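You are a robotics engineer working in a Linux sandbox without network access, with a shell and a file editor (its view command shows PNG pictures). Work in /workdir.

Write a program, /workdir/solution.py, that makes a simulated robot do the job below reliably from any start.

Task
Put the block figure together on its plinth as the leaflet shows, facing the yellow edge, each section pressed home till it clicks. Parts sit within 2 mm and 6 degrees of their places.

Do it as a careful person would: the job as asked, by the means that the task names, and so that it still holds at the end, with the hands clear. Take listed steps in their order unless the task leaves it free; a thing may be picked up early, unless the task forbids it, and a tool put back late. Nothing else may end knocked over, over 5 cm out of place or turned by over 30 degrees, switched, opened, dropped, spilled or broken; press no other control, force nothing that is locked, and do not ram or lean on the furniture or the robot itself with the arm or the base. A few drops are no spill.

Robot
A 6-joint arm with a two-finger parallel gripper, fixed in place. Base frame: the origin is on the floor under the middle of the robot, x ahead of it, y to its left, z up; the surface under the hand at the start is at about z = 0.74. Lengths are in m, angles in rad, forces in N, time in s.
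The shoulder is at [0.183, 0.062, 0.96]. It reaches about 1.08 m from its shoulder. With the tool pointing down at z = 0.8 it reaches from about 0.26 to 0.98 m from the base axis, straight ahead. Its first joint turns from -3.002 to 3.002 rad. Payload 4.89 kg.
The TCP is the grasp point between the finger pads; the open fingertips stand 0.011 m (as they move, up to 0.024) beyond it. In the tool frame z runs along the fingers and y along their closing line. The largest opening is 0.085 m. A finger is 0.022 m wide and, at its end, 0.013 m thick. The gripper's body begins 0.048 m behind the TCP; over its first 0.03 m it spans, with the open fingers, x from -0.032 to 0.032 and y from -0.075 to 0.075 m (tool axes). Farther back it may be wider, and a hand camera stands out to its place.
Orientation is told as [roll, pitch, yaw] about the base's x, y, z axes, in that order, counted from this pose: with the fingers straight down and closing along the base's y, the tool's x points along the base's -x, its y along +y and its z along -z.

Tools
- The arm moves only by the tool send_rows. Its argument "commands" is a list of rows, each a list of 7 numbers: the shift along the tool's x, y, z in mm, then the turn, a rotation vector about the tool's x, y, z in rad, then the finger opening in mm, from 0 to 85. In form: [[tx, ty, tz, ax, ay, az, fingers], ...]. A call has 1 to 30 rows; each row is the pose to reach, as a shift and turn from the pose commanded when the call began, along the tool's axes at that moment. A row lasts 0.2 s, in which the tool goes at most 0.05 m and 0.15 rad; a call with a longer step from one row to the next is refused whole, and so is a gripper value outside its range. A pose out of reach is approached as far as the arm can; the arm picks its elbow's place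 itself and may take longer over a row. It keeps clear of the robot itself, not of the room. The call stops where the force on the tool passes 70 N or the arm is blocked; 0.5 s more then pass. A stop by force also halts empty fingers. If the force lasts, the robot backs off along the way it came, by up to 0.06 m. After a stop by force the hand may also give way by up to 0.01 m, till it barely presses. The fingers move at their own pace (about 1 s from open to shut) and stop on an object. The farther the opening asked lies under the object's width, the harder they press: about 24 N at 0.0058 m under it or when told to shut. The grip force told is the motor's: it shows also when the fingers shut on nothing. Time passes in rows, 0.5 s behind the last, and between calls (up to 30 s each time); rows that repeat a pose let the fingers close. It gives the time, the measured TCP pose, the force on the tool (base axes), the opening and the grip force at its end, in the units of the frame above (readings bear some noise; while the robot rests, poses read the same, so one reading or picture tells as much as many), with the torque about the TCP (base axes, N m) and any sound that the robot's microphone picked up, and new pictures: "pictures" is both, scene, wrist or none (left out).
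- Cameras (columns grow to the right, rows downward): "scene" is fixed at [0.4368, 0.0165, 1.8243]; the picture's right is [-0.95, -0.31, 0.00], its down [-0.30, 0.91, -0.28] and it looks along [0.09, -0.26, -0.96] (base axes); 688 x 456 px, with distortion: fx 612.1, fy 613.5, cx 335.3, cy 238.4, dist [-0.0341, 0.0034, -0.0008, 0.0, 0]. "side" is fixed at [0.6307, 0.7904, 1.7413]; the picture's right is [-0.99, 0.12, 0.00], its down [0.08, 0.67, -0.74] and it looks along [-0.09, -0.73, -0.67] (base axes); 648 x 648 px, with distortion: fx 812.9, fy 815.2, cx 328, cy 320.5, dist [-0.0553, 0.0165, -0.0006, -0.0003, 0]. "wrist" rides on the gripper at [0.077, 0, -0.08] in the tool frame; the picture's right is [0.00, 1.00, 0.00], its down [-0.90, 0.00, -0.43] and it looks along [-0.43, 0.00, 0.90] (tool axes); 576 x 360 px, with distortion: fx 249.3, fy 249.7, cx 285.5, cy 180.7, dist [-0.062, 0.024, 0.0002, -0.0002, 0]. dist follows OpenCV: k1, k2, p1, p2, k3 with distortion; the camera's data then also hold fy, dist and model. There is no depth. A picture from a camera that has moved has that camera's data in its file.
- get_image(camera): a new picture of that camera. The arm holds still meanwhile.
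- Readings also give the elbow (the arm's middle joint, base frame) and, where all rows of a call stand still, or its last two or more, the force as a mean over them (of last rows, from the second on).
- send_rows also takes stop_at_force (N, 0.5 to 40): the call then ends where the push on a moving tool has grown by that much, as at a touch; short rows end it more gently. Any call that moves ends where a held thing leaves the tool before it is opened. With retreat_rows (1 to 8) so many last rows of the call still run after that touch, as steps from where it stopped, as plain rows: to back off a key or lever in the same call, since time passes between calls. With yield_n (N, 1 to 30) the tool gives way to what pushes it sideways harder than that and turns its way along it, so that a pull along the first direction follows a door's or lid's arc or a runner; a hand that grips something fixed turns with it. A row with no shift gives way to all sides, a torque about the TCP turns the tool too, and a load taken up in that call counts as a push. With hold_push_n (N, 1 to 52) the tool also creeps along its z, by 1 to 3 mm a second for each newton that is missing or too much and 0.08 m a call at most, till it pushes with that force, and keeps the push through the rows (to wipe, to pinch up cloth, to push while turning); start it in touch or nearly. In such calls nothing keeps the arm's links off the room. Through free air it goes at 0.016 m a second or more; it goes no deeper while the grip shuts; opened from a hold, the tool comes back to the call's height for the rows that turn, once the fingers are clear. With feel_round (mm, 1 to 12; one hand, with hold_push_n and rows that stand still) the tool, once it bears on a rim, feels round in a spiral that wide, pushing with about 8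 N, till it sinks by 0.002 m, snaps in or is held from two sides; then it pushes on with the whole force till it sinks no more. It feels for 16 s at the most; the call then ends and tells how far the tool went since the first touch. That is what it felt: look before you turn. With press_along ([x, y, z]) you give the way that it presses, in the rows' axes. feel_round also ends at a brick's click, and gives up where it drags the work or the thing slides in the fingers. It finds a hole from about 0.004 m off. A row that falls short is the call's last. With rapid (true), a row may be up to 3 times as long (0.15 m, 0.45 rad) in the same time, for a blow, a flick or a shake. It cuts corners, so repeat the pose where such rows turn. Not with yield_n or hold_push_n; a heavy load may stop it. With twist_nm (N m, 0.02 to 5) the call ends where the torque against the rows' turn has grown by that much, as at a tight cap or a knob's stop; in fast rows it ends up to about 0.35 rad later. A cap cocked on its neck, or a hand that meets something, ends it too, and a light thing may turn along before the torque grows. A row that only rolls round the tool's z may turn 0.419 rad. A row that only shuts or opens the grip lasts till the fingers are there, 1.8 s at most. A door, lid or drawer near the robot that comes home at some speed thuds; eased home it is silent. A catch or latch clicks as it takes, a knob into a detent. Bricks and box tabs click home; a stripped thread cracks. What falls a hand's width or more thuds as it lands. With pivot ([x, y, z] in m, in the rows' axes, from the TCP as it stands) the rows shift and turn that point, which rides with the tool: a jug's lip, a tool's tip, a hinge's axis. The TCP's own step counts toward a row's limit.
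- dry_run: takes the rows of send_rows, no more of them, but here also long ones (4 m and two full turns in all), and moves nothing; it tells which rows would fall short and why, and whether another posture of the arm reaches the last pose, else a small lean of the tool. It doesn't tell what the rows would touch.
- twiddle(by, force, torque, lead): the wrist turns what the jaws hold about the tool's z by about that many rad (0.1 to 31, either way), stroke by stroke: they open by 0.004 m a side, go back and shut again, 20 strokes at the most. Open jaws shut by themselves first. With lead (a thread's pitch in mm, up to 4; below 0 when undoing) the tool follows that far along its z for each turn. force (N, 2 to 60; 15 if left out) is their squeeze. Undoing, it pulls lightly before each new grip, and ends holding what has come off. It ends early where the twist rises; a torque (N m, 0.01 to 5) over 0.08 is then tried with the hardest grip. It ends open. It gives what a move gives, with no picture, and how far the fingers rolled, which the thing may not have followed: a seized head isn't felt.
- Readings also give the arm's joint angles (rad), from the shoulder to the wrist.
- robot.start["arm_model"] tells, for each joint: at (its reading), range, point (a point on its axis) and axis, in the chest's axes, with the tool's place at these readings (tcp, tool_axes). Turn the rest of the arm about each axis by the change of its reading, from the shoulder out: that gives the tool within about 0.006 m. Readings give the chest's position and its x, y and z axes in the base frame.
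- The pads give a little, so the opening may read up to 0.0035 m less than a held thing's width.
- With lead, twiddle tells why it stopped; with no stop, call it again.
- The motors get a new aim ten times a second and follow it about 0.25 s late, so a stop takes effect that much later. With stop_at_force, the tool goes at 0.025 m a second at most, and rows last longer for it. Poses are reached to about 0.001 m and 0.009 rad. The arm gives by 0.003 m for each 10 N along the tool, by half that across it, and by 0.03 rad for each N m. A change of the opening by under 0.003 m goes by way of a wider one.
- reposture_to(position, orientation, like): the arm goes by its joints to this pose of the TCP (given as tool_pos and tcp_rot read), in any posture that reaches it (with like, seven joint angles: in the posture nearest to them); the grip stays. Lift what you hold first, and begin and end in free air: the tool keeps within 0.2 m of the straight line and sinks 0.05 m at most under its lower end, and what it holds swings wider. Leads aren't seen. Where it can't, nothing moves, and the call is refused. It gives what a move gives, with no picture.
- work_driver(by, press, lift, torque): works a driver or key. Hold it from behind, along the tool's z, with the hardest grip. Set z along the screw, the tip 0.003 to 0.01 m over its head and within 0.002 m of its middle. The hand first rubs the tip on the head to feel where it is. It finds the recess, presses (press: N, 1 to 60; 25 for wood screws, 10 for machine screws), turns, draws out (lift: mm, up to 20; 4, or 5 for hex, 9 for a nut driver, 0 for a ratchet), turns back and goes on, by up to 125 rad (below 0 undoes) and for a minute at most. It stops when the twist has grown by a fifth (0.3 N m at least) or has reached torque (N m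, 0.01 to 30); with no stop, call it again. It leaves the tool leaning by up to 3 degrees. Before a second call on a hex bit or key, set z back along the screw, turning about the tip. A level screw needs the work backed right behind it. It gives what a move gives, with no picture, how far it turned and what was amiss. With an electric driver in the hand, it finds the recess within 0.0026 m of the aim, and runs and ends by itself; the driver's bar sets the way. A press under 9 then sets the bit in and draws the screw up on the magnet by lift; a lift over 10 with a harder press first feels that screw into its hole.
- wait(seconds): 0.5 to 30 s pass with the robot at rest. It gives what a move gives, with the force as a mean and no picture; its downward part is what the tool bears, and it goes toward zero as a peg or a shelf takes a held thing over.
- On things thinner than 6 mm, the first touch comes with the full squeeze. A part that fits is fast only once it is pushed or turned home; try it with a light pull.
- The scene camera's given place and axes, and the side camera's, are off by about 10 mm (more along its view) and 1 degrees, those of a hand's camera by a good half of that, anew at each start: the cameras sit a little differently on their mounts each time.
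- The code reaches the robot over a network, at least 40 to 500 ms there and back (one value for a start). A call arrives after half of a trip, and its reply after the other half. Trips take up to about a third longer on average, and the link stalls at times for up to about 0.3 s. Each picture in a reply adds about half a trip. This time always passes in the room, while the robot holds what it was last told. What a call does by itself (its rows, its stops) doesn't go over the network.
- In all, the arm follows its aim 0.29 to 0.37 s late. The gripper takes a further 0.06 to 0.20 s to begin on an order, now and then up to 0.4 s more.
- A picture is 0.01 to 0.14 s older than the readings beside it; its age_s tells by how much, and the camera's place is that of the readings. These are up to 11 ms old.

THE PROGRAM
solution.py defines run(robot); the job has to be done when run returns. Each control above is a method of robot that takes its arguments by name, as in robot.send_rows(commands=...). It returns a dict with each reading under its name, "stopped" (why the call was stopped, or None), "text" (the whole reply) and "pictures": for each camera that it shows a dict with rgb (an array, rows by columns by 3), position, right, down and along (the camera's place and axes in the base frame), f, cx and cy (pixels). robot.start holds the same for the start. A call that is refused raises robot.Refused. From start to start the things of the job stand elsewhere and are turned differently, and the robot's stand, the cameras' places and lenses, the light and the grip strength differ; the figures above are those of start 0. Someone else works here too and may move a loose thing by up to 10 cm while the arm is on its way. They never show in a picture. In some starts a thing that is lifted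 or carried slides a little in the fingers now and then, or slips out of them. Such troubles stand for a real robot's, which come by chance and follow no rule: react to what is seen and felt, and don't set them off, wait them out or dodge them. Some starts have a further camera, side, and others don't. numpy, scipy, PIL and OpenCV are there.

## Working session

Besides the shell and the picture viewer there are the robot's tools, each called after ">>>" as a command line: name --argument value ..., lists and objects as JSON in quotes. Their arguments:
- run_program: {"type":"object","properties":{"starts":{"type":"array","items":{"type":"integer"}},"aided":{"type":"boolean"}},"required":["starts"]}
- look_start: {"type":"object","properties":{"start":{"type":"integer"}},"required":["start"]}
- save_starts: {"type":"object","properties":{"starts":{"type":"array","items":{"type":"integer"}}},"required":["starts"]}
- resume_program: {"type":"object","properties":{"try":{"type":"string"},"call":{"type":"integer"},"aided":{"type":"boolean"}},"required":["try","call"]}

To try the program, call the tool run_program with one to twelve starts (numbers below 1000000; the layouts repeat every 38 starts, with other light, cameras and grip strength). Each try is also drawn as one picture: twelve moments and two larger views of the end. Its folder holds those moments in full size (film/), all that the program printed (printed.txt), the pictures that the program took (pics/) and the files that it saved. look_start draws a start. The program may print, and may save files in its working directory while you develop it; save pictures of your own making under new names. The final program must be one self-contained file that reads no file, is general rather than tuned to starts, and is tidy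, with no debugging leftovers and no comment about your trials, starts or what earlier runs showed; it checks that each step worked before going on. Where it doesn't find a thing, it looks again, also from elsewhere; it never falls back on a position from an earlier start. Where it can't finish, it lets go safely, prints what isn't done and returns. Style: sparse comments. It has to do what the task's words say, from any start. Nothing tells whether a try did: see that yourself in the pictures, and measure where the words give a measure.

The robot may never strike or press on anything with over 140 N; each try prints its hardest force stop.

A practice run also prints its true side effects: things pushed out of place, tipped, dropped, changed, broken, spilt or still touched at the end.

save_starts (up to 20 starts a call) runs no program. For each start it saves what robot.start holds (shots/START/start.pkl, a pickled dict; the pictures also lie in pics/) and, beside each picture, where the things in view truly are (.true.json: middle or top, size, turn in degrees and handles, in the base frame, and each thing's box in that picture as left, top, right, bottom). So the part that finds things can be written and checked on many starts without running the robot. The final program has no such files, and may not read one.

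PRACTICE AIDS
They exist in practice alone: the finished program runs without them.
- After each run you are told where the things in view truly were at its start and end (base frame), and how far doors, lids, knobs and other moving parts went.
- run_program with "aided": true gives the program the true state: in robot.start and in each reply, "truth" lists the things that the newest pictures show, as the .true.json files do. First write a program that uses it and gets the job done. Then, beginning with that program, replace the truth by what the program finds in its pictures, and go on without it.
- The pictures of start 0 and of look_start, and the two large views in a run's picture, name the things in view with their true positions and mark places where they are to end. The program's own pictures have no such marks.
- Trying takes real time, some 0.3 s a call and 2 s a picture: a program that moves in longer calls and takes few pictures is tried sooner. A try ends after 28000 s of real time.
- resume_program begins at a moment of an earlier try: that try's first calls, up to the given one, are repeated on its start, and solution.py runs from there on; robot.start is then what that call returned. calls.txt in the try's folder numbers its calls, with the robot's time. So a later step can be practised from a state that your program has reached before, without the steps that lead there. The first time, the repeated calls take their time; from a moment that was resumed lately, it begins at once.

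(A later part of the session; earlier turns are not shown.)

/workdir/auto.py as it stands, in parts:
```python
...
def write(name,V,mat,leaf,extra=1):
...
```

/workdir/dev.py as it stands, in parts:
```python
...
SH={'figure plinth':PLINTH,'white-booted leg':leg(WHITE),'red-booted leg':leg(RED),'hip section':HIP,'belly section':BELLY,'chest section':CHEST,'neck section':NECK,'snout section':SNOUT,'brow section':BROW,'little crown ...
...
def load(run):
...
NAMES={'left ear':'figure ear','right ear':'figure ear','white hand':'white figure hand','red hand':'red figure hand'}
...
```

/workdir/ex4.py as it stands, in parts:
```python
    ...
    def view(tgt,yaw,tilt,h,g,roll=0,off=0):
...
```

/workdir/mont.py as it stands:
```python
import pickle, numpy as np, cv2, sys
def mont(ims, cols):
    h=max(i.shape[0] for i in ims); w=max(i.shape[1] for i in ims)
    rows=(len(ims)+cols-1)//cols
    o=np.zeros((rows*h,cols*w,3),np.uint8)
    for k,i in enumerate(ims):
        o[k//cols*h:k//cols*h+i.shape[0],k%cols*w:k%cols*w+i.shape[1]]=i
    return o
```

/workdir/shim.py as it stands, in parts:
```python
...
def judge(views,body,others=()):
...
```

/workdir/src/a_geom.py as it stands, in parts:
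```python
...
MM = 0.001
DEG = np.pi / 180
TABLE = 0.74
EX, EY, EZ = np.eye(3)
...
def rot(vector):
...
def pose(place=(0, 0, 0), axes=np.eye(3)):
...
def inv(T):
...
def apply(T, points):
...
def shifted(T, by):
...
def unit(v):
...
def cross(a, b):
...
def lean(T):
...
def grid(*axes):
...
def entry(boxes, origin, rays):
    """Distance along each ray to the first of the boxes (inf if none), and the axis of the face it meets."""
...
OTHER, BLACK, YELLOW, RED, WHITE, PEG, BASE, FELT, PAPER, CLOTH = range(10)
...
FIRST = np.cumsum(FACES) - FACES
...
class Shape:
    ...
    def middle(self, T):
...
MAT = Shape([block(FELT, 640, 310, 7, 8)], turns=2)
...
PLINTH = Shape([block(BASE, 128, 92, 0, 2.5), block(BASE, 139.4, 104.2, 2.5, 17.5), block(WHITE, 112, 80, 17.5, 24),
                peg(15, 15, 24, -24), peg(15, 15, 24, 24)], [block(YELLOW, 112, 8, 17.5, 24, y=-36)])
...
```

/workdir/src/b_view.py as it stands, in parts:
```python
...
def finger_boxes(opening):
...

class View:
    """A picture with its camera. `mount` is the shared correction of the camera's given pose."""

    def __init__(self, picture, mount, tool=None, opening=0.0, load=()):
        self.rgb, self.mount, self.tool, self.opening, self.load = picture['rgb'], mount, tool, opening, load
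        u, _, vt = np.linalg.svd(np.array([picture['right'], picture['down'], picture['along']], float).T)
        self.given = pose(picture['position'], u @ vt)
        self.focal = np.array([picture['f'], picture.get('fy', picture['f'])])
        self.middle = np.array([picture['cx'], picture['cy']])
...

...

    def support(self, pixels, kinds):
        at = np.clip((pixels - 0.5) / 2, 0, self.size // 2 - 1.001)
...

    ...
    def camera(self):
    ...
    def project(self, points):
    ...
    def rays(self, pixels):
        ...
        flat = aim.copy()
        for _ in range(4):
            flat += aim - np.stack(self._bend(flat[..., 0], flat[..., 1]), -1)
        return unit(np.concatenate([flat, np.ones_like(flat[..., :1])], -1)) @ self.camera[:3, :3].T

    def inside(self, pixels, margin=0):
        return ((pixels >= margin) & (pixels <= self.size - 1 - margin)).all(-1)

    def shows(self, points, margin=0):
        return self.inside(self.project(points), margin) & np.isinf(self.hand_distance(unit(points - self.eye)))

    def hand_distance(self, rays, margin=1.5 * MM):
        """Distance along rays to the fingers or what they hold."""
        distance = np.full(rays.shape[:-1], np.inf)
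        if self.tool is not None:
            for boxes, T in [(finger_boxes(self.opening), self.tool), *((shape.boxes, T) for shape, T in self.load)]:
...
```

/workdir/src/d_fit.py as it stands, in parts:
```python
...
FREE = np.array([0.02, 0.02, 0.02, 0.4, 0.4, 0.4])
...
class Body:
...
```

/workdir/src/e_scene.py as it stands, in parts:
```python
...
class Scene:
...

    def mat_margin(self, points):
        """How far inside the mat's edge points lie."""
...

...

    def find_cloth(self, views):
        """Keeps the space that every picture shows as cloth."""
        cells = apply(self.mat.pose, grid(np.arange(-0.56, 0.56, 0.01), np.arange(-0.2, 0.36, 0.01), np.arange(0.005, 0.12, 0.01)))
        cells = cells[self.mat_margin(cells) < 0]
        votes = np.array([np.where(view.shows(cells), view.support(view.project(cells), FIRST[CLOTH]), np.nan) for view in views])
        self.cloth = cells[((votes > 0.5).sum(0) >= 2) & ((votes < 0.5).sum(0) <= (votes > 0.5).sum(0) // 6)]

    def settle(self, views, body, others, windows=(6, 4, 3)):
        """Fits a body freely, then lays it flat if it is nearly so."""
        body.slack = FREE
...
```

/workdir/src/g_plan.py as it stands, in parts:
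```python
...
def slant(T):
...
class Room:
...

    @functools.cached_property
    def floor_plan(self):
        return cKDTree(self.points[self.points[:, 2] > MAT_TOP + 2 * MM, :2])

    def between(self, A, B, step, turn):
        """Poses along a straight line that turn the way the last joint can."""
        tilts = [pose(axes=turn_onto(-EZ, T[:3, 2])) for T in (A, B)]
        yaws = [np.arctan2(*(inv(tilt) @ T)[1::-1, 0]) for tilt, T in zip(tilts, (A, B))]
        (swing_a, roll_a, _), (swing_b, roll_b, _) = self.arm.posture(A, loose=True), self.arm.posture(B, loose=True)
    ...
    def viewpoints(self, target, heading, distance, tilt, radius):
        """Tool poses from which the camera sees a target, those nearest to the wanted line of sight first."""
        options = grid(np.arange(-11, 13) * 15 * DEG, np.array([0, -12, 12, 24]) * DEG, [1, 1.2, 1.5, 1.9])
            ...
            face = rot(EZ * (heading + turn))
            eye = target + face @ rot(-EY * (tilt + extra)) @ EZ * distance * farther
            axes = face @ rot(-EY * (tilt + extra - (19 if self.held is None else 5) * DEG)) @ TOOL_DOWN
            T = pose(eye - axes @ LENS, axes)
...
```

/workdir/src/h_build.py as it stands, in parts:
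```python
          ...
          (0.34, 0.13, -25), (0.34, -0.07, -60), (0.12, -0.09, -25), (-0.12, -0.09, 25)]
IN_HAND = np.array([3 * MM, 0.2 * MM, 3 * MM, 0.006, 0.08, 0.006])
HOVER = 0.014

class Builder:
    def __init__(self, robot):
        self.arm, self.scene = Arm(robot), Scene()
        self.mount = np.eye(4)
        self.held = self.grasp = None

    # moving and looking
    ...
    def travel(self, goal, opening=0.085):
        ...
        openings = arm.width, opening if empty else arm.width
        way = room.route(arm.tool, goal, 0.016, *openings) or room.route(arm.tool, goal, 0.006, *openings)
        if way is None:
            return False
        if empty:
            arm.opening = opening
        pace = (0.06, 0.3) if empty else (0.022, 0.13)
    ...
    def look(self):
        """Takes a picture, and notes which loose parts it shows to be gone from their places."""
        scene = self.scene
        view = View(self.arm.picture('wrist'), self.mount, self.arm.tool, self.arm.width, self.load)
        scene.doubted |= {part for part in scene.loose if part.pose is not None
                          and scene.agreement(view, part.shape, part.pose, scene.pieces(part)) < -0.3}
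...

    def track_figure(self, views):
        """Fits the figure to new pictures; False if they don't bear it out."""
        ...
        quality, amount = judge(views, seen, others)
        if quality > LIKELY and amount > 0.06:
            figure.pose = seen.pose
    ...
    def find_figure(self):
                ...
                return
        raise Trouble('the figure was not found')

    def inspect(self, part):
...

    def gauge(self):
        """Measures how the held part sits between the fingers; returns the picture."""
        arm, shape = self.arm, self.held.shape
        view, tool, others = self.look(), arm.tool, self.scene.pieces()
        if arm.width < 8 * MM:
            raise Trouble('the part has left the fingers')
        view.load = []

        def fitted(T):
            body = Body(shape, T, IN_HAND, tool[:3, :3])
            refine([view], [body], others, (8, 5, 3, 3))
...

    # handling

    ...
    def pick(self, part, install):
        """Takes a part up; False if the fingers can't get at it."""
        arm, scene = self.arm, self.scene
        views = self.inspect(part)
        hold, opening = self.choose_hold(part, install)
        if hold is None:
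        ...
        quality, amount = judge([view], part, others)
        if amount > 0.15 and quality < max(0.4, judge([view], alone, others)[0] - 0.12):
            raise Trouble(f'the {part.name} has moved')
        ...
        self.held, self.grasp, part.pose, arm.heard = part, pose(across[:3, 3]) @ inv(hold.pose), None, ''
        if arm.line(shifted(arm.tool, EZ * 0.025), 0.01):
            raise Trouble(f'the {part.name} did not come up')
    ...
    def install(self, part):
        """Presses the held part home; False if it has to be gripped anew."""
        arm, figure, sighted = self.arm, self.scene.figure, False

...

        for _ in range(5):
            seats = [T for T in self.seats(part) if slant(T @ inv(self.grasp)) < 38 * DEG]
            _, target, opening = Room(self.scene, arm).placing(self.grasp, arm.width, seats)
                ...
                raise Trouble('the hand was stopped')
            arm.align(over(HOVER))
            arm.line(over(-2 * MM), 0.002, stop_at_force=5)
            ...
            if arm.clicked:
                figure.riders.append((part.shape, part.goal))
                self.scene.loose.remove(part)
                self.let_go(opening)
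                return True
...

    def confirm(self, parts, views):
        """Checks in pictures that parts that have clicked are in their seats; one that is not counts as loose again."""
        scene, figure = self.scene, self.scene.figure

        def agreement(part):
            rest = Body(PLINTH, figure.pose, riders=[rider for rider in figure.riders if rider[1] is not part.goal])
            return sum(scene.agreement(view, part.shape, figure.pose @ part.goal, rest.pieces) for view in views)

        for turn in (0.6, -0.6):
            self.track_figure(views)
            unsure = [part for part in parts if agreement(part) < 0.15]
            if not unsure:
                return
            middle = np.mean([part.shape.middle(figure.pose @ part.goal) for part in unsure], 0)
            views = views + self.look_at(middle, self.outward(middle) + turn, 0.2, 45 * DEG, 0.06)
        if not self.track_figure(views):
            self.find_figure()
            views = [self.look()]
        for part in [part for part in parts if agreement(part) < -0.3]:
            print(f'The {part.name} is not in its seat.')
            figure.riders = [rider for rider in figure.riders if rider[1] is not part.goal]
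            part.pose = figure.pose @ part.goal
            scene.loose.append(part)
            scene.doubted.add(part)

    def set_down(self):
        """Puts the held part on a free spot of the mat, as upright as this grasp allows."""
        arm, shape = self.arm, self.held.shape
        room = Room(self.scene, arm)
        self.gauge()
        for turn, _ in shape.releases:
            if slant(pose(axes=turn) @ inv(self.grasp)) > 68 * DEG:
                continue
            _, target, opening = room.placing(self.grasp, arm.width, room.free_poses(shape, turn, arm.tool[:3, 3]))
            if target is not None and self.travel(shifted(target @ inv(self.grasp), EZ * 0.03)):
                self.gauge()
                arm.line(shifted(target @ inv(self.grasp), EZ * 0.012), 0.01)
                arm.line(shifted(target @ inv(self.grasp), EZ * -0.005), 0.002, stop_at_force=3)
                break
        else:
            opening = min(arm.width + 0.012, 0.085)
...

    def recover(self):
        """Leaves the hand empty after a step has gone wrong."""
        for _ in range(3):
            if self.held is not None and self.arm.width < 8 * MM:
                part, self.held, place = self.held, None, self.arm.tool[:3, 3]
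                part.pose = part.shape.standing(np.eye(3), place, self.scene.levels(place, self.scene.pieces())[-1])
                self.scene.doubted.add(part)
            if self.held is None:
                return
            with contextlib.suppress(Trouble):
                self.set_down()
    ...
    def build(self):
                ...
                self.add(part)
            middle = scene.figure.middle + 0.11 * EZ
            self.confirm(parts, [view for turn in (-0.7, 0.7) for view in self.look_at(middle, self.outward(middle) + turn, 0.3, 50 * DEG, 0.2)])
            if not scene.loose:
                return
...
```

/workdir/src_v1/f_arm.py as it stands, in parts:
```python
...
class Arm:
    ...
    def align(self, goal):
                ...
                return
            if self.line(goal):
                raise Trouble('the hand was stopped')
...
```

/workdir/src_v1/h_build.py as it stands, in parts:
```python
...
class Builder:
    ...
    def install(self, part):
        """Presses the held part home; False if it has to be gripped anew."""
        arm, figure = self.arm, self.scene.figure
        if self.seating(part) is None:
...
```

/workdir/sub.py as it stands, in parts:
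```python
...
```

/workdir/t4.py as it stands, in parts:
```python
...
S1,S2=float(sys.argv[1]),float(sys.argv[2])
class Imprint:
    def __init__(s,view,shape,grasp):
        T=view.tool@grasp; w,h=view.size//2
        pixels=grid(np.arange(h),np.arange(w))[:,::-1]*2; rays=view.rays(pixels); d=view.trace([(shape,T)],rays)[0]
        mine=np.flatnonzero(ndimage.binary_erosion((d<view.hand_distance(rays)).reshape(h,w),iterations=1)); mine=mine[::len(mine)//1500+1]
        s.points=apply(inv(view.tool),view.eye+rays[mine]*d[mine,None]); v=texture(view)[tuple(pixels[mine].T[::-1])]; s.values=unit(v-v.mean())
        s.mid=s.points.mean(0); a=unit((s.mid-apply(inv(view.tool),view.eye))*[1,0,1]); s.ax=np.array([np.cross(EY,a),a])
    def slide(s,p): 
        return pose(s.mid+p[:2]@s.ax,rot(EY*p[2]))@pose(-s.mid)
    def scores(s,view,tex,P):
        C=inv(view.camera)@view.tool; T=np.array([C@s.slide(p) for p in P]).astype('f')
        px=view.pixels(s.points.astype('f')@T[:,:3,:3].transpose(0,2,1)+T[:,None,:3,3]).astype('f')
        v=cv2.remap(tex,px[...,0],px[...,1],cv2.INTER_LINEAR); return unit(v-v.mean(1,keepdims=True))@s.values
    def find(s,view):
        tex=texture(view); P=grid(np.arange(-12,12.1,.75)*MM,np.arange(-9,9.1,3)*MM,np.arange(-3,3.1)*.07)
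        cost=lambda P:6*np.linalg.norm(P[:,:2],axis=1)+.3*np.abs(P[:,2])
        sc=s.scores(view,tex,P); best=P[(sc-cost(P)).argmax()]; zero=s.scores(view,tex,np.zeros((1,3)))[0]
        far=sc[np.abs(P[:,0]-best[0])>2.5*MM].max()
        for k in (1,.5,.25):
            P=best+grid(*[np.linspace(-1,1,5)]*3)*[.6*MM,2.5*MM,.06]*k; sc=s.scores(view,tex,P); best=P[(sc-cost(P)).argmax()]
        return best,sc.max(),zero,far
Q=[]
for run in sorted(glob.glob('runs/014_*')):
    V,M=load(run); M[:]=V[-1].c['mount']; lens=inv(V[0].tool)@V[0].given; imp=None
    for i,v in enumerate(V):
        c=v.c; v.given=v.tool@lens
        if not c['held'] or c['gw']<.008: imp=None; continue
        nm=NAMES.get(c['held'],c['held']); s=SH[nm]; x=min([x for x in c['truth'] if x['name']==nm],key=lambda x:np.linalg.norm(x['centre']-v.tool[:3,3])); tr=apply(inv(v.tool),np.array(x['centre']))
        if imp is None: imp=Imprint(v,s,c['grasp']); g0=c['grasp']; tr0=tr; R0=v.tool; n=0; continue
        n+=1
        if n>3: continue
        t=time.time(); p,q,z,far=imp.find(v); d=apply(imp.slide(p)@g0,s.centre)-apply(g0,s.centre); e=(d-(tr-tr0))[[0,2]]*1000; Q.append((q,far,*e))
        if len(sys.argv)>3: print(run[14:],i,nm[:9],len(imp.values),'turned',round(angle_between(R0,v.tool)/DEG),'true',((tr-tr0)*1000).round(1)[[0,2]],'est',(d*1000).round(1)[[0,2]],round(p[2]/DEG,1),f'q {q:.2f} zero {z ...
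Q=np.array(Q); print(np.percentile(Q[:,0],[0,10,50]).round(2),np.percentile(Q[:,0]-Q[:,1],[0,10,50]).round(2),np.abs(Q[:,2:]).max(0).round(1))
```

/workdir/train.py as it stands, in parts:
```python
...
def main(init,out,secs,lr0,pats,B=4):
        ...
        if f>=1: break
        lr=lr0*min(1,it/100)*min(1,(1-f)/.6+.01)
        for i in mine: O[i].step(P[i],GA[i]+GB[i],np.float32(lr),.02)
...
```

View /workdir/v/a.png

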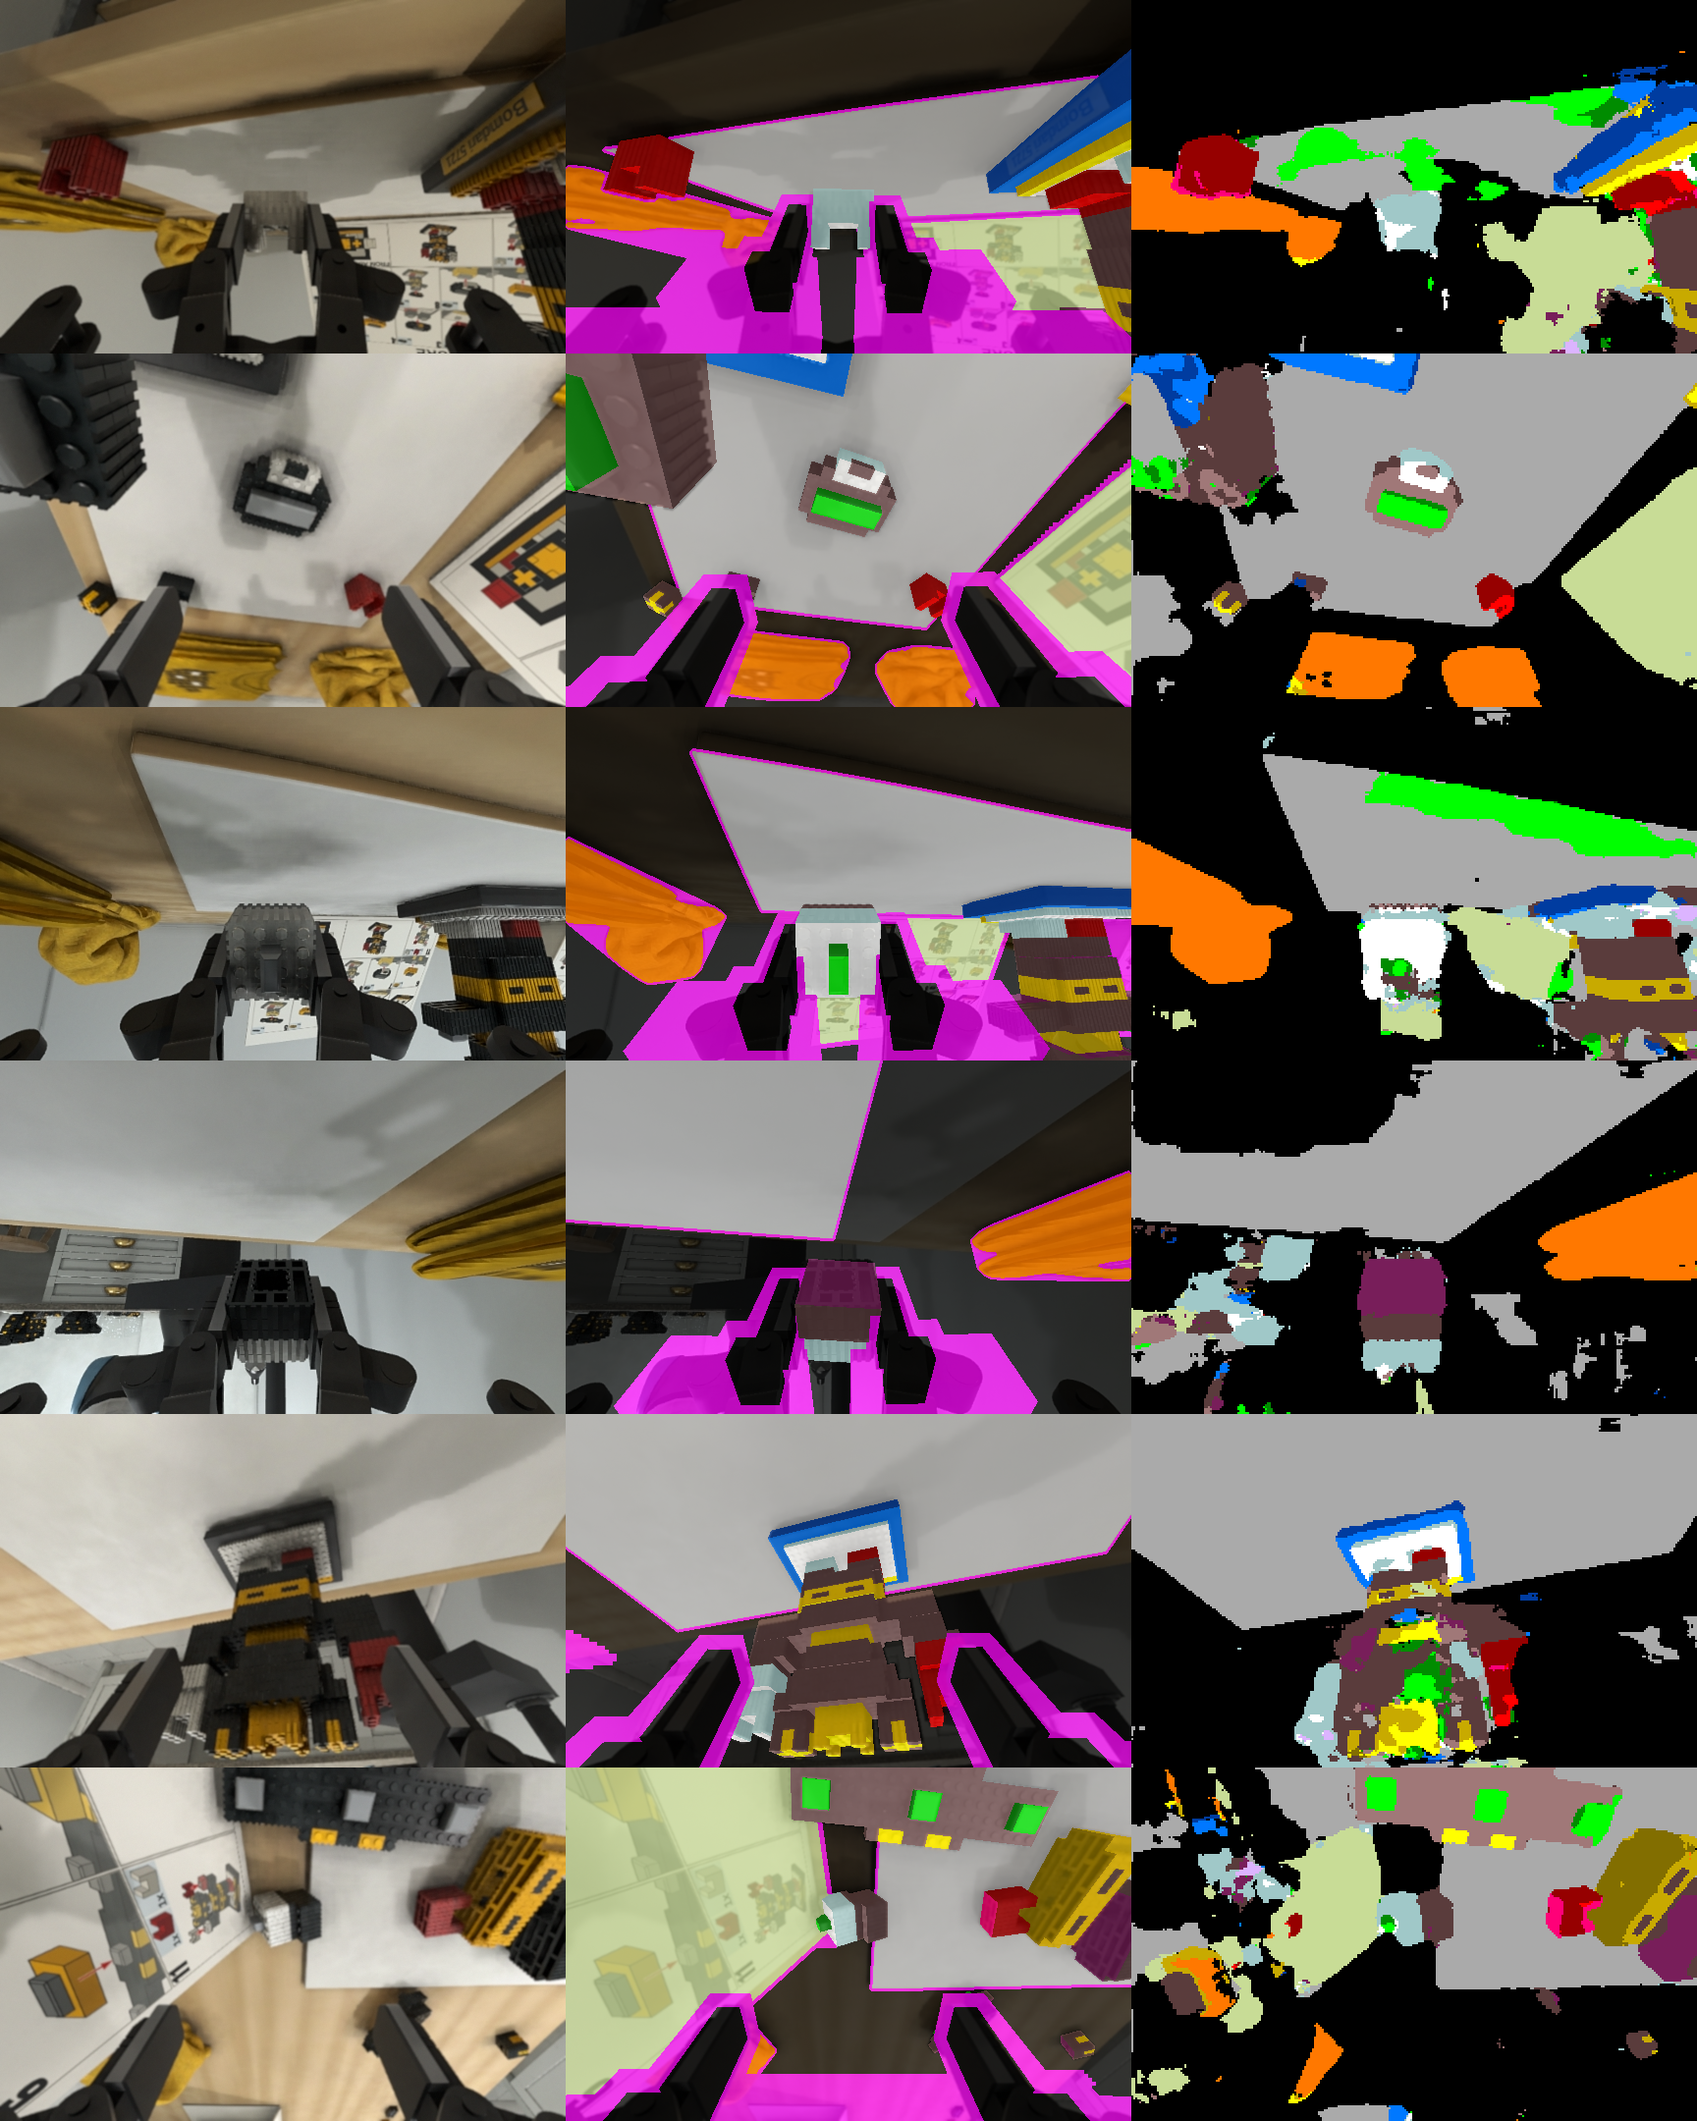

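```bash
cd /workdir; export OPENBLAS_NUM_THREADS=1; sed -i 's/min(1,(1-f)\/.6+.01)/min(1,(1-f)\/DECAY+.01)/; s/^NC=20/NC=20; DECAY=float(os.environ.get("DECAY",.6))/' train.py; DECAY=.45 nohup python3 train.py net3w.npy net4.npy 7200 0.002 'ds/scene*.npy=1' 'ds/014*.npy=1.2' 'ds/01[23]*.npy=1.1' 'ds/*.npy=1' > tr4.log 2>&1 &
sleep 100; cat tr4.log; python3 tr.py runs/014_start79 'not in its seat|add white hand' 0 0 1 >/dev/null; grep -n "confirm\|agreement" runs/014_start79/trace.txt | tail -22 | tr -s ' ' | tr '\n' '|'; echo; grep -n "confirm\|agreement\|judge" runs/014_start86/trace.txt | sed -n '/confirm/,$p' | tail -75 | tr -s ' ' | tr '\n' '|'
```

```text
176 60 0.3123
1082: agreement 0.64 []|1083: agreement 0.55 []|1084: agreement 0.65 []|1085: agreement 0.57 []|1086: agreement 0.72 []|1087: agreement 0.6 []|1088: agreement 0.6 []|1089: agreement 0.0 []|1090: agreement 0.0 []|1091: agreement 0.42 []|1092: agreement 0.29 []|1093: agreement 0.68 []|1094: agreement 0.72 []|1095: agreement 0.62 []|1096: agreement -0.02 []|1097: agreement -0.87 []|1098: agreement -0.51 []|1099: agreement 0.59 []|1100: agreement 0.53 []|1101: agreement 0.79 []|1102: agreement 0.76 []|1103: agreement 0.62 []|
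895: agreement 0.42 []|896: agreement 0.55 []|899: judge [0.43 1.76]|901: agreement 0.0 []|902: agreement 0.18 []|903: agreement 0.26 []|904: agreement -0.01 []|905: agreement 0.0 []|906: agreement 0.23 []|907: agreement 0.25 []|908: agreement 0.0 []|909: agreement 0.0 []|910: agreement 0.09 []|911: agreement 0.0 []|912: agreement 0.0 []|913: agreement 0.0 []|914: agreement 0.0 []|915: agreement 0.0 []|916: agreement 0.0 []|917: agreement 0.37 []|918: agreement 0.23 []|919: agreement 0.21 []|920: agreement 0.27 []|921: agreement 0.0 []|922: agreement 0.0 []|923: agreement 0.0 []|924: agreement 0.0 []|925: agreement 0.0 []|926: agreement -0.33 []|927: agreement -0.0 []|928: agreement 0.0 []|929: agreement 0.3 []|930: agreement 0.29 []|931: agreement 0.39 []|932: agreement 0.43 []|933: agreement 0.52 []|934: agreement 0.46 []|935: agreement 0.59 []|936: agreement 0.6 []|937: agreement -0.14 []|938: agreement 0.44 []|939: agreement 0.41 []|940: agreement 0.41 []|941: agreement 0.66 []|942: agreement 0.59 []|943: agreement 0.64 []|944: agreement 0.69 []|945: agreement 0.61 []|946: agreement -0.09 []|947: agreement 0.06 []|948: agreement 0.68 []|949: agreement 0.0 []|950: agreement 0.32 []|951: agreement 0.22 []|952: agreement 0.39 []|953: agreement 0.68 []|954: agreement 0.62 []|955: agreement 0.59 []|956: agreement 0.57 []|957: agreement 0.24 []|958: agreement 0.41 []|959: agreement 0.54 []|960: agreement 0.58 []|986: judge [0.47 0.86]|1003: judge [0.4 0.86]|1009: judge [0.39 0.7 ]|1014: judge [0.37 1.18]|1019: judge [0.38 1.66]|1036: judge [0.47 0.85]|1053: judge [0.41 0.86]|1059: judge [0.4 0.69]|1064: judge [0.39 1.17]|1069: judge [0.4 1.65]|1086: judge [0.48 0.87]|1106: judge [0.43 0.86]|
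```

```bash
cd /workdir; export OPENBLAS_NUM_THREADS=1; cat > t5.py <<'E'
from dev import *
P=[p for s in leaflet_steps() for p in s]
VAR={'none':None,'flat':FLAT,'mod':np.array([.02,.02,.0003,.003,.003,.4]),'stiff':np.array([.0003,.0003,.00003,.0003,.0003,.003]),'stiff2':np.array([.0001,.0001,.00003,.0003,.0003,.001])}
R={k:[] for k in VAR}
for run in sys.argv[1:]:
    V,M=load(run); c=V[11].c; bel=dict(c['belief']); lens=inv(V[0].tool)@V[0].given
    for v in V: v.given=v.tool@lens
    M[:]=c['mount']; B={n:Body(SH[NAMES.get(n,n)],T,FLAT if abs(T[2,2])>.999 else FREE) for n,T in bel.items() if T is not None}
    B['figure plinth'].slack=VAR['mod']
    refine(V[:11],list(B.values())+[Body(MAT,c['mat'],FLAT)],windows=(5,3,3),calibrate=True); F={k:B['figure plinth'].pose for k in VAR}; out={k:[] for k in VAR}; g0=None; qs=[]
    for i,v in enumerate(V[:-1]):
        c=v.c; n=c['done']
        if n>=15: break
        if c['held'] and not V[i-1].c['held']: g0=c['grasp']
        last=c['held'] and V[i+1].c['done']>n; first=i>11 and V[i-1].c['done']<n
        if not(last or first): continue
        v.load=[(SH[NAMES.get(c['held'],c['held'])],v.tool@g0)] if c['held'] else []
        others=[(SH[NAMES.get(m,m)],T) for m,T in c['belief'] if T is not None and m not in('figure plinth',c['held'])]
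        for k,s in VAR.items():
            b=Body(PLINTH,F[k],s,riders=[(p.shape,p.goal) for p in P[:n]])
            if s is not None:
                refine([v],[b],others,(8,5,3,3)); q,a=judge([v],b,others)
                if q>.42 and a>.06: F[k]=b.pose
                if k=='flat' and last: qs.append(f'{q:.2f}/{a:.2f}')
            if last:
                p=P[n]; m=p.shape.middle(F[k]@p.goal); x=min([x for x in V[i+1].truth if x['name']==NAMES.get(p.name,p.name)],key=lambda x:np.linalg.norm(x['centre']-m))
                e=(m-x['centre'])*1000; out[k].append(np.hypot(*e[:2])); R[k].append([np.hypot(*e[:2]),abs(e[2])])
    print(run,'tilt',round(lean(B['figure plinth'].pose)/DEG,2),' '.join(qs))
    for k in VAR: print('  ',k,np.round(out[k],1))
for k in VAR: print(k,np.percentile(R[k],[50,90,100],axis=0).round(2).T.tolist())
E
python3 t5.py runs/014_start{76,79,82,84,86,91}
```

```text
Still running in the background as job /tmp/bash_jobs.1000/9257655713b2 (pid 5431).
```

```bash
cd /workdir; cp -r src src_v2; mkdir -p new; cp src/* new/; python3 - <<'E'
from sub import *
f='new/b_view.py'
sub(f,'''class View:
    """A picture with its camera. `mount` is the shared correction of the camera's given pose."""

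    def __init__(self, picture, mount, tool=None, opening=0.0, load=()):
        self.rgb, self.mount, self.tool, self.opening, self.load = picture['rgb'], mount, tool, opening, load
        u, _, vt = np.linalg.svd(np.array([picture['right'], picture['down'], picture['along']], float).T)
        self.given = pose(picture['position'], u @ vt)
''','''def camera_pose(picture):
    u, _, vt = np.linalg.svd(np.array([picture['right'], picture['down'], picture['along']], float).T)
    return pose(picture['position'], u @ vt)


class View:
    """A picture with its camera. `mount` is the shared correction of the camera's given pose."""

    def __init__(self, picture, mount, given=None, tool=None, opening=0.0, load=()):
        self.rgb, self.mount, self.tool, self.opening, self.load = picture['rgb'], mount, tool, opening, load
        self.given = camera_pose(picture) if given is None else given
''')
sub(f,'''    def support(self, pixels, kinds):''','''    @functools.cached_property
    def texture(self):
        """The picture's fine detail, at an even contrast."""
        grey = np.log(self.rgb.mean(-1, dtype=np.float32) + 8)
        fine = cv2.GaussianBlur(grey, None, 0.8) - cv2.GaussianBlur(grey, None, 3)
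        return fine / (np.sqrt(cv2.GaussianBlur(fine ** 2, None, 6)) + 0.02)

    def support(self, pixels, kinds):''')
f='new/d_fit.py'
open(f,'a').write('''

class Imprint:
    """The look of a part just gripped, by which later pictures tell how it has slid in the fingers."""

    def __init__(self, view, shape, grasp):
        width, height = view.size // 2
        eye = apply(inv(view.tool), view.eye)
        rays = view.rays(grid(np.arange(height), np.arange(width))[:, ::-1] * 2) @ view.tool[:3, :3]
        distance = entry(shape.boxes, apply(inv(grasp), eye), rays @ grasp[:3, :3])[0]
        bare = distance < entry(finger_boxes(view.opening) + [[-1.5 * MM], [1.5 * MM]], eye, rays)[0]
        bare = np.flatnonzero(ndimage.binary_erosion(bare.reshape(height, width)))
        bare = bare[::len(bare) // 1500 + 1]
        self.points = apply(inv(grasp), eye + rays[bare] * distance[bare, None])
        self.pattern = self.sample(view, grasp[None])[0] if len(bare) > 50 else None

    def sample(self, view, grasps):
        T = inv(view.camera) @ view.tool @ grasps
        pixels = view.pixels(self.points @ T[:, :3, :3].transpose(0, 2, 1) + T[:, None, :3, 3]).astype(np.float32)
        values = cv2.remap(view.texture, pixels[..., 0], pixels[..., 1], cv2.INTER_LINEAR)
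        return unit(values - values.mean(1, keepdims=True))

    def follow(self, view, grasp):
        """The grasp near a given one that best explains a picture; the given one if none does so well."""
        if self.pattern is None:
            return grasp
        middle = apply(grasp, self.points.mean(0))
        away = unit((middle - apply(inv(view.tool), view.eye)) * [1, 0, 1])
        best, steps = np.zeros(3), np.array([0.75 * MM, 3 * MM, 0.07])
        for counts, shrink in (((16, 4, 3), 1), ((2, 2, 2), 0.4), ((2, 2, 2), 0.15)):
            slides = best + grid(*[np.arange(-n, n + 1) for n in counts]) * steps * shrink
            grasps = np.array([pose(middle + cross(EY, away) * a + away * b, rot(EY * turn)) for a, b, turn in slides]) @ shifted(grasp, -middle)
            likeness = np.concatenate([self.sample(view, some) @ self.pattern for some in np.array_split(grasps, 10)])
            k = (likeness - 6 * np.linalg.norm(slides[:, :2], axis=1) - 0.3 * np.abs(slides[:, 2])).argmax()
            best = slides[k]
        return grasps[k] if likeness[k] > 0.42 else grasp
''')
f='new/e_scene.py'
between(f,'    def find_cloth','    def settle','''    def find_cloth(self, views):
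        """Keeps the space that the pictures show as cloth from the table up, to a heap's height."""
        columns = grid(np.arange(-0.56, 0.56, 0.01), np.arange(-0.2, 0.36, 0.01), [0])[:, None] + np.outer(np.arange(0.005, 0.05, 0.01), EZ)
        cells = apply(self.mat.pose, columns)
        votes = np.array([np.where(view.shows(cells), view.support(view.project(cells), FIRST[CLOTH]), np.nan) for view in views])
        filled = ((votes > 0.5).sum(0) >= 2) & ((votes < 0.5).sum(0) <= (votes > 0.5).sum(0) // 6) & (self.mat_margin(cells) < 0)
        self.cloth = cells[np.logical_and.accumulate(filled, 1)]

''')
f='new/g_plan.py'
sub(f,'''            eye = target + face @ rot(-EY * (tilt + extra)) @ EZ * distance * farther
''','''            eye = target + face @ rot(-EY * (tilt + extra)) @ (EZ + (0 if self.held is None else 0.5) * EY) * distance * farther
''')
sub(f,'''"""Tool poses from which the camera sees a target, those''','''"""Tool poses from which the camera sees a target past the load, those''')
E
cat /tmp/bash_jobs.1000/9257655713b2/stdout; cat tr4.log
```

```text
176 60 0.3123
1475 420 0.3235
2669 780 0.3159
```

```bash
cd /workdir; python3 - <<'E'
from sub import *
f='new/h_build.py'
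sub(f,'''IN_HAND = np.array([3 * MM, 0.2 * MM, 3 * MM, 0.006, 0.08, 0.006])
''','')
sub(f,'''        self.mount = np.eye(4)
        self.held = self.grasp = None
''','''        self.lens, self.mount = inv(self.arm.tool) @ camera_pose(robot.start['pictures']['wrist']), np.eye(4)
        self.held = self.grasp = self.imprint = None
''')
between(f,"        way = room.route(arm.tool, goal, 0.016","        if empty:\n",'''        for _ in range(3):
            way = room.route(arm.tool, goal, 0.016, *openings) or room.route(arm.tool, goal, 0.006, *openings)
            if way is not None or room.clearance(arm.tool, arm.width) > 3 * MM:
                break
            arm.line(backed(arm.tool, 0.025) if empty else shifted(arm.tool, 0.025 * EZ), 0.005, stop_at_force=5)
        if way is None:
            return False
''')
sub(f,'''        scene = self.scene
        view = View(self.arm.picture('wrist'), self.mount, self.arm.tool, self.arm.width, self.load)
''','''        arm, scene = self.arm, self.scene
        view = View(arm.picture('wrist'), self.mount, arm.tool @ self.lens, arm.tool, arm.width, self.load)
''')
sub(f,"def track_figure(self, views):","def track_figure(self, views, least=LIKELY):")
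sub(f,"if quality > LIKELY and amount > 0.06:","if quality > least and amount > 0.06:")
sub(f,'''        raise Trouble('the figure was not found')
''','''        if not self.track_figure(views, 0.25):
            raise Trouble('the figure was not found')

    def sight_figure(self, hover):
        """Finds the figure from over a seat; from beside it where the load is in the way, or else from farther off."""
        for aside in (0, 0.055, -0.055):
            if self.travel(hover @ pose(EY * aside)) and self.track_figure([self.gauge()]):
                return
        self.find_figure()
''')
between(f,"    def gauge(self):","    # handling",'''    def gauge(self):
        """Follows how the held part has slid between the fingers; returns the picture."""
        view = self.look()
        if self.arm.width < 8 * MM:
            raise Trouble('the part has left the fingers')
        self.grasp = self.imprint.follow(view, self.grasp)
        view.load = self.load
        return view

''')
sub(f,"quality < max(0.4, judge(","quality < max(0.3, judge(")
sub(f,'''        if arm.line(shifted(arm.tool, EZ * 0.025), 0.01):''','''        self.imprint = Imprint(self.look(), part.shape, self.grasp)
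        if arm.line(shifted(arm.tool, EZ * 0.025), 0.01):''')
sub(f,"arm, figure, sighted = self.arm, self.scene.figure, False","arm, figure = self.arm, self.scene.figure")
between(f,"        for _ in range(5):\n            seats","            arm.align(over(HOVER))",'''        for _ in range(4):
            seats = [T for T in self.seats(part) if slant(T @ inv(self.grasp)) < 38 * DEG]
            _, target, opening = Room(self.scene, arm).placing(self.grasp, arm.width, seats)
            if target is None:
                return False
            seat = inv(figure.pose) @ target
            self.sight_figure(over(0.026, 0.25))
            if np.linalg.norm(over(0.026, 0.25)[:3, 3] - arm.tool[:3, 3]) > 0.012:
                if not self.travel(over(0.026, 0.25)):
                    return False
                self.gauge()
            if arm.line(over(0.02), 0.005, stop_at_force=8):
                raise Trouble('the hand was stopped')
''')
between(f,"    def confirm(self","    def recover",'''    def confirm(self, parts, views):
        """Checks in pictures that parts that have clicked are in their seats; one found elsewhere counts as loose again."""
        scene, figure = self.scene, self.scene.figure

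        def without(part):
            return [rider for rider in figure.riders if rider[1] is not part.goal]

        def agreement(part):
            rest = Body(PLINTH, figure.pose, riders=without(part))
            return sum(scene.agreement(view, part.shape, figure.pose @ part.goal, rest.pieces) for view in views)

        for turn in (0.6, -0.6):
            self.track_figure(views)
            parts = [part for part in parts if agreement(part) < 0.15]
            if not parts:
                return
            middle = np.mean([part.shape.middle(figure.pose @ part.goal) for part in parts], 0)
            views = views + self.look_at(middle, self.outward(middle) + turn, 0.17, 35 * DEG, 0.06)
        if not self.track_figure(views):
            self.find_figure()
        for part in [part for part in parts if agreement(part) < -0.7]:
            figure.riders, part.pose = without(part), figure.pose @ part.goal
            scene.loose.append(part)
            found = self.search(part)
            if found and part.shape.gap(part.pose, figure.pose @ part.goal)[0] > 5 * MM:
                print(f'The {part.name} has come off.')
                continue
            if not found:
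                print(f'The {part.name} has clicked home, but does not show in its seat.')
            scene.fix(part)

    def set_down(self):
        """Puts the held part on a free spot of the mat, as upright as this grasp allows."""
        arm, shape = self.arm, self.held.shape
        room = Room(self.scene, arm)
        self.gauge()
        for turn in [turn for turn, _ in shape.releases if slant(pose(axes=turn) @ inv(self.grasp)) < 68 * DEG]:
            targets = room.free_poses(shape, turn, arm.tool[:3, 3])
            for _ in range(3):
                _, target, opening = room.placing(self.grasp, arm.width, targets)
                if target is None:
                    break
                if self.travel(shifted(target @ inv(self.grasp), EZ * 0.03)):
                    self.gauge()
                    arm.line(shifted(target @ inv(self.grasp), EZ * 0.012), 0.005, stop_at_force=5)
                    arm.line(shifted(target @ inv(self.grasp), EZ * -0.005), 0.002, stop_at_force=3)
                    return self.let_go(opening)
                targets = [T for T in targets if shape.gap(T, target)[0] > 0.02]
        arm.line(shifted(arm.tool, EZ * (TABLE - arm.tool[2, 3])), 0.004, stop_at_force=3)
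        self.let_go(min(arm.width + 0.012, 0.085))

''')
sub(f,'''                figure.riders.append((part.shape, part.goal))
                self.scene.loose.remove(part)
''','''                self.scene.fix(part)
''')
sub(f,'''            self.confirm(parts, [view for turn in (-0.7, 0.7) for view in self.look_at(middle, self.outward(middle) + turn, 0.3, 50 * DEG, 0.2)])
''','''            views = [view for turn in (-0.7, 0.7) for view in self.look_at(middle, self.outward(middle) + turn, 0.2, 30 * DEG, 0.2)]
            self.confirm([part for part in parts if PEG not in part.shape.cells], views)
''')
sub(f,"middle = scene.figure.middle + 0.11 * EZ","middle = scene.figure.middle + 0.16 * EZ")
f='new/e_scene.py'
sub(f,'''    def mat_margin(self''','''    def fix(self, part):
        self.figure.riders.append((part.shape, part.goal))
        self.loose.remove(part)

    def mat_margin(self''')
f='new/f_arm.py'
sub(f,"if self.line(goal):","if self.line(goal, 0.005, stop_at_force=8):")
E
sleep 200; cat /tmp/bash_jobs.1000/9257655713b2/stdout; top -bn1 | head -12
```

```text
runs/014_start76 tilt 0.1 0.76/0.43 0.78/0.39 0.69/0.38 0.62/0.33 0.48/0.05 0.62/0.43 0.64/0.28 0.70/0.17 0.58/0.18 0.51/0.24 0.60/0.19 0.66/0.14 0.66/0.13 0.53/0.06 0.57/0.07
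   none [0.2 1.2 0.9 1.  1.  1.  1.  0.9 1.1 1.2 0.9 1.9 1.7 1.7 1.9]
   flat [0.6 0.6 1.1 0.8 0.4 0.9 0.8 1.  0.4 0.9 0.9 1.2 0.7 0.5 0.5]
   mod [0.6 0.7 1.3 0.9 0.6 1.3 0.8 1.  0.4 0.2 0.6 1.7 1.2 0.3 0.6]
   stiff [0.4 1.1 0.8 0.6 0.5 0.7 0.7 0.8 0.5 0.8 0.9 1.5 0.8 0.7 0.5]
   stiff2 [0.3 1.2 0.7 0.8 0.8 0.8 0.7 0.8 0.6 0.7 0.8 1.5 1.2 1.1 1.3]
runs/014_start79 tilt 0.07 0.81/0.87 0.71/0.35 0.69/0.35 0.62/0.29 -0.44/0.02 0.56/0.16 0.59/0.37 0.63/0.14 0.60/0.13 0.76/0.10 0.58/0.18 0.61/0.05 0.61/0.11 0.44/0.06 0.63/0.12
   none [0.8 0.9 1.5 1.5 1.5 1.5 1.7 1.5 0.9 1.  1.5 1.7 1.4 1.4 1.6]
   flat [0.4 0.8 0.3 0.4 0.2 0.5 0.7 0.1 0.4 0.3 1.1 1.  1.1 0.2 0.6]
   mod [0.5 0.9 0.3 0.5 0.2 0.2 0.6 0.9 0.1 0.6 0.8 1.2 1.2 0.4 1.3]
   stiff [0.5 0.2 0.4 0.5 0.4 0.6 0.7 0.6 0.2 0.1 0.8 0.9 0.9 0.4 0.6]
   stiff2 [0.8 0.7 1.3 1.2 1.1 1.  1.1 1.  0.2 0.3 0.9 0.9 0.8 0.8 1. ]
runs/014_start82 tilt 0.13 0.77/0.45 0.78/0.38 0.66/0.36 0.70/0.32 0.78/0.06 0.69/0.24 0.68/0.22 0.71/0.16 0.63/0.16 0.72/0.15 0.65/0.19 0.57/0.07 0.68/0.18 0.50/0.07 0.55/0.07
   none [0.6 0.3 0.8 0.9 0.9 1.  0.8 1.  0.8 1.3 1.1 0.9 1.2 1.5 0.8]
   flat [1.3 1.2 1.2 0.2 0.5 0.2 0.2 0.2 0.5 0.4 0.2 0.7 0.3 0.5 0.4]
   mod [1.3 1.3 1.3 0.1 0.3 0.1 0.4 0.4 0.7 0.4 0.3 0.7 0.9 0.2 0.2]
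   stiff [0.9 0.3 0.7 0.4 0.5 0.3 0.3 0.3 0.3 0.4 0.2 0.3 0.5 0.6 0.2]
   stiff2 [0.7 0.3 0.8 0.7 0.7 0.7 0.5 0.6 0.4 0.7 0.3 0.  0.6 0.5 0.5]
runs/014_start84 tilt 0.04 0.70/0.82 0.68/0.40 0.64/0.35 0.54/0.33 -0.20/0.03 0.65/0.41 0.58/0.20 0.60/0.16 0.69/0.15 0.51/0.28 0.59/0.18 0.59/0.13 0.60/0.21 0.43/0.06 0.62/0.13
   none [0.5 0.1 0.5 0.5 0.5 0.5 0.6 0.5 0.6 0.6 0.6 0.8 0.7 0.7 0.6]
   flat [0.9 0.6 0.9 1.  0.6 1.  0.6 0.8 0.1 0.5 0.1 2.  0.9 0.2 0.2]
   mod [1.  0.7 0.9 1.  0.6 0.8 0.7 0.7 0.3 0.8 0.5 2.3 1.5 0.3 1.1]
   stiff [0.6 0.3 0.8 0.7 0.6 0.7 0.6 0.6 0.3 0.4 0.1 0.7 0.3 0.5 0.3]
   stiff2 [0.5 0.2 0.6 0.6 0.6 0.6 0.6 0.6 0.6 0.6 0.4 0.7 0.5 0.4 0.5]
runs/014_start86 tilt 0.47 0.71/0.82 0.70/0.69 0.69/0.27 0.64/0.30 0.57/0.06 0.50/0.50 0.56/0.21 0.62/0.15 0.45/0.23 0.59/0.16 0.49/0.18 0.62/0.18 0.54/0.07 0.58/0.13 0.47/0.08
   none [ 1.1  0.8  1.3  1.1  2.   2.2  1.7  1.9  2.6  3.3  3.1  1.5  2.8  9.7
 11.6]
   flat [1.  0.6 0.7 0.3 2.5 0.8 1.  0.7 1.1 0.7 1.5 0.6 0.3 4.3 0.8]
   mod [1.  0.6 0.9 0.3 2.3 0.6 1.1 0.3 0.4 0.7 1.2 0.6 0.5 3.6 0.7]
   stiff [ 1.   0.5  0.7  0.5  1.1  1.1  0.3  0.6  1.3  1.2  1.2  0.4  0.5  7.8
 11.1]
   stiff2 [ 1.1  0.7  1.1  0.9  1.6  1.8  1.2  1.3  2.   2.5  2.3  0.8  1.7  8.7
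 11.2]
runs/014_start91 tilt 0.06 0.83/0.90 0.70/0.35 0.74/0.35 0.68/0.30 0.82/0.05 0.59/0.16 0.63/0.19 0.72/0.15 0.62/0.14 0.61/0.26 0.64/0.17 0.58/0.05 0.71/0.11 0.44/0.06 0.70/0.12
   none [0.5 1.  0.4 0.4 0.4 0.4 1.  0.3 0.1 0.7 0.3 0.4 1.3 0.1 0.6]
   flat [0.2 1.3 0.8 0.4 0.7 0.4 1.1 0.5 0.6 0.4 0.7 0.1 0.3 0.8 0.6]
   mod [0.2 1.4 0.9 0.6 0.9 0.6 1.  0.7 0.5 0.1 0.7 0.4 1.  0.5 1.2]
   stiff [0.4 1.  0.7 0.5 0.6 0.4 0.6 0.5 0.4 0.5 0.7 0.1 0.3 0.8 0.7]
   stiff2 [0.5 1.  0.5 0.5 0.5 0.5 0.6 0.5 0.4 0.5 0.6 0.3 0.5 0.6 0.5]
none [[0.96, 1.91, 11.57], [0.2, 0.99, 1.19]]
flat [[0.62, 1.13, 4.29], [0.26, 0.68, 1.22]]
mod [[0.67, 1.27, 3.63], [0.62, 1.27, 1.89]]
stiff [[0.56, 1.02, 11.14], [0.2, 0.95, 1.19]]
stiff2 [[0.71, 1.34, 11.2], [0.2, 0.96, 1.19]]
top - 14:09:02 up  6:32,  0 users,  load average: 2.01, 2.52, 2.43
Tasks: 75 total, 3 running, 72 sleep, 0 d-sleep, 0 stopped, 0 zombie
%Cpu(s): 48.9 us, 17.0 sy,  0.0 ni, 12.8 id,  2.1 wa,  0.0 hi,  0.0 si, 19.1 st 
MiB Mem :   3987.3 total,   1895.5 free,    476.2 used,   1855.8 buff/cache     
MiB Swap:      0.0 total,      0.0 free,      0.0 used.   3511.0 avail Mem 

  PID USER      PR  NI    VIRT    RES    SHR S  %CPU  %MEM     TIME+ COMMAND
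 5406 agent     20   0  382028  93328  21816 R  52.4   2.3  10:41.62 python3.13
 5404 agent     20   0  381772 117496  46224 R  38.1   2.9  10:34.94 python3.13
  441 root      20   0   29300  23204   5640 S  33.3   0.6  21:12.23 python3.13
 1938 root      20   0       0      0      0 I  14.3   0.0   3:05.55 kdamond.0
 5610 agent     20   0    8484   5576   3320 R   4.8   0.1   0:00.01 top
```

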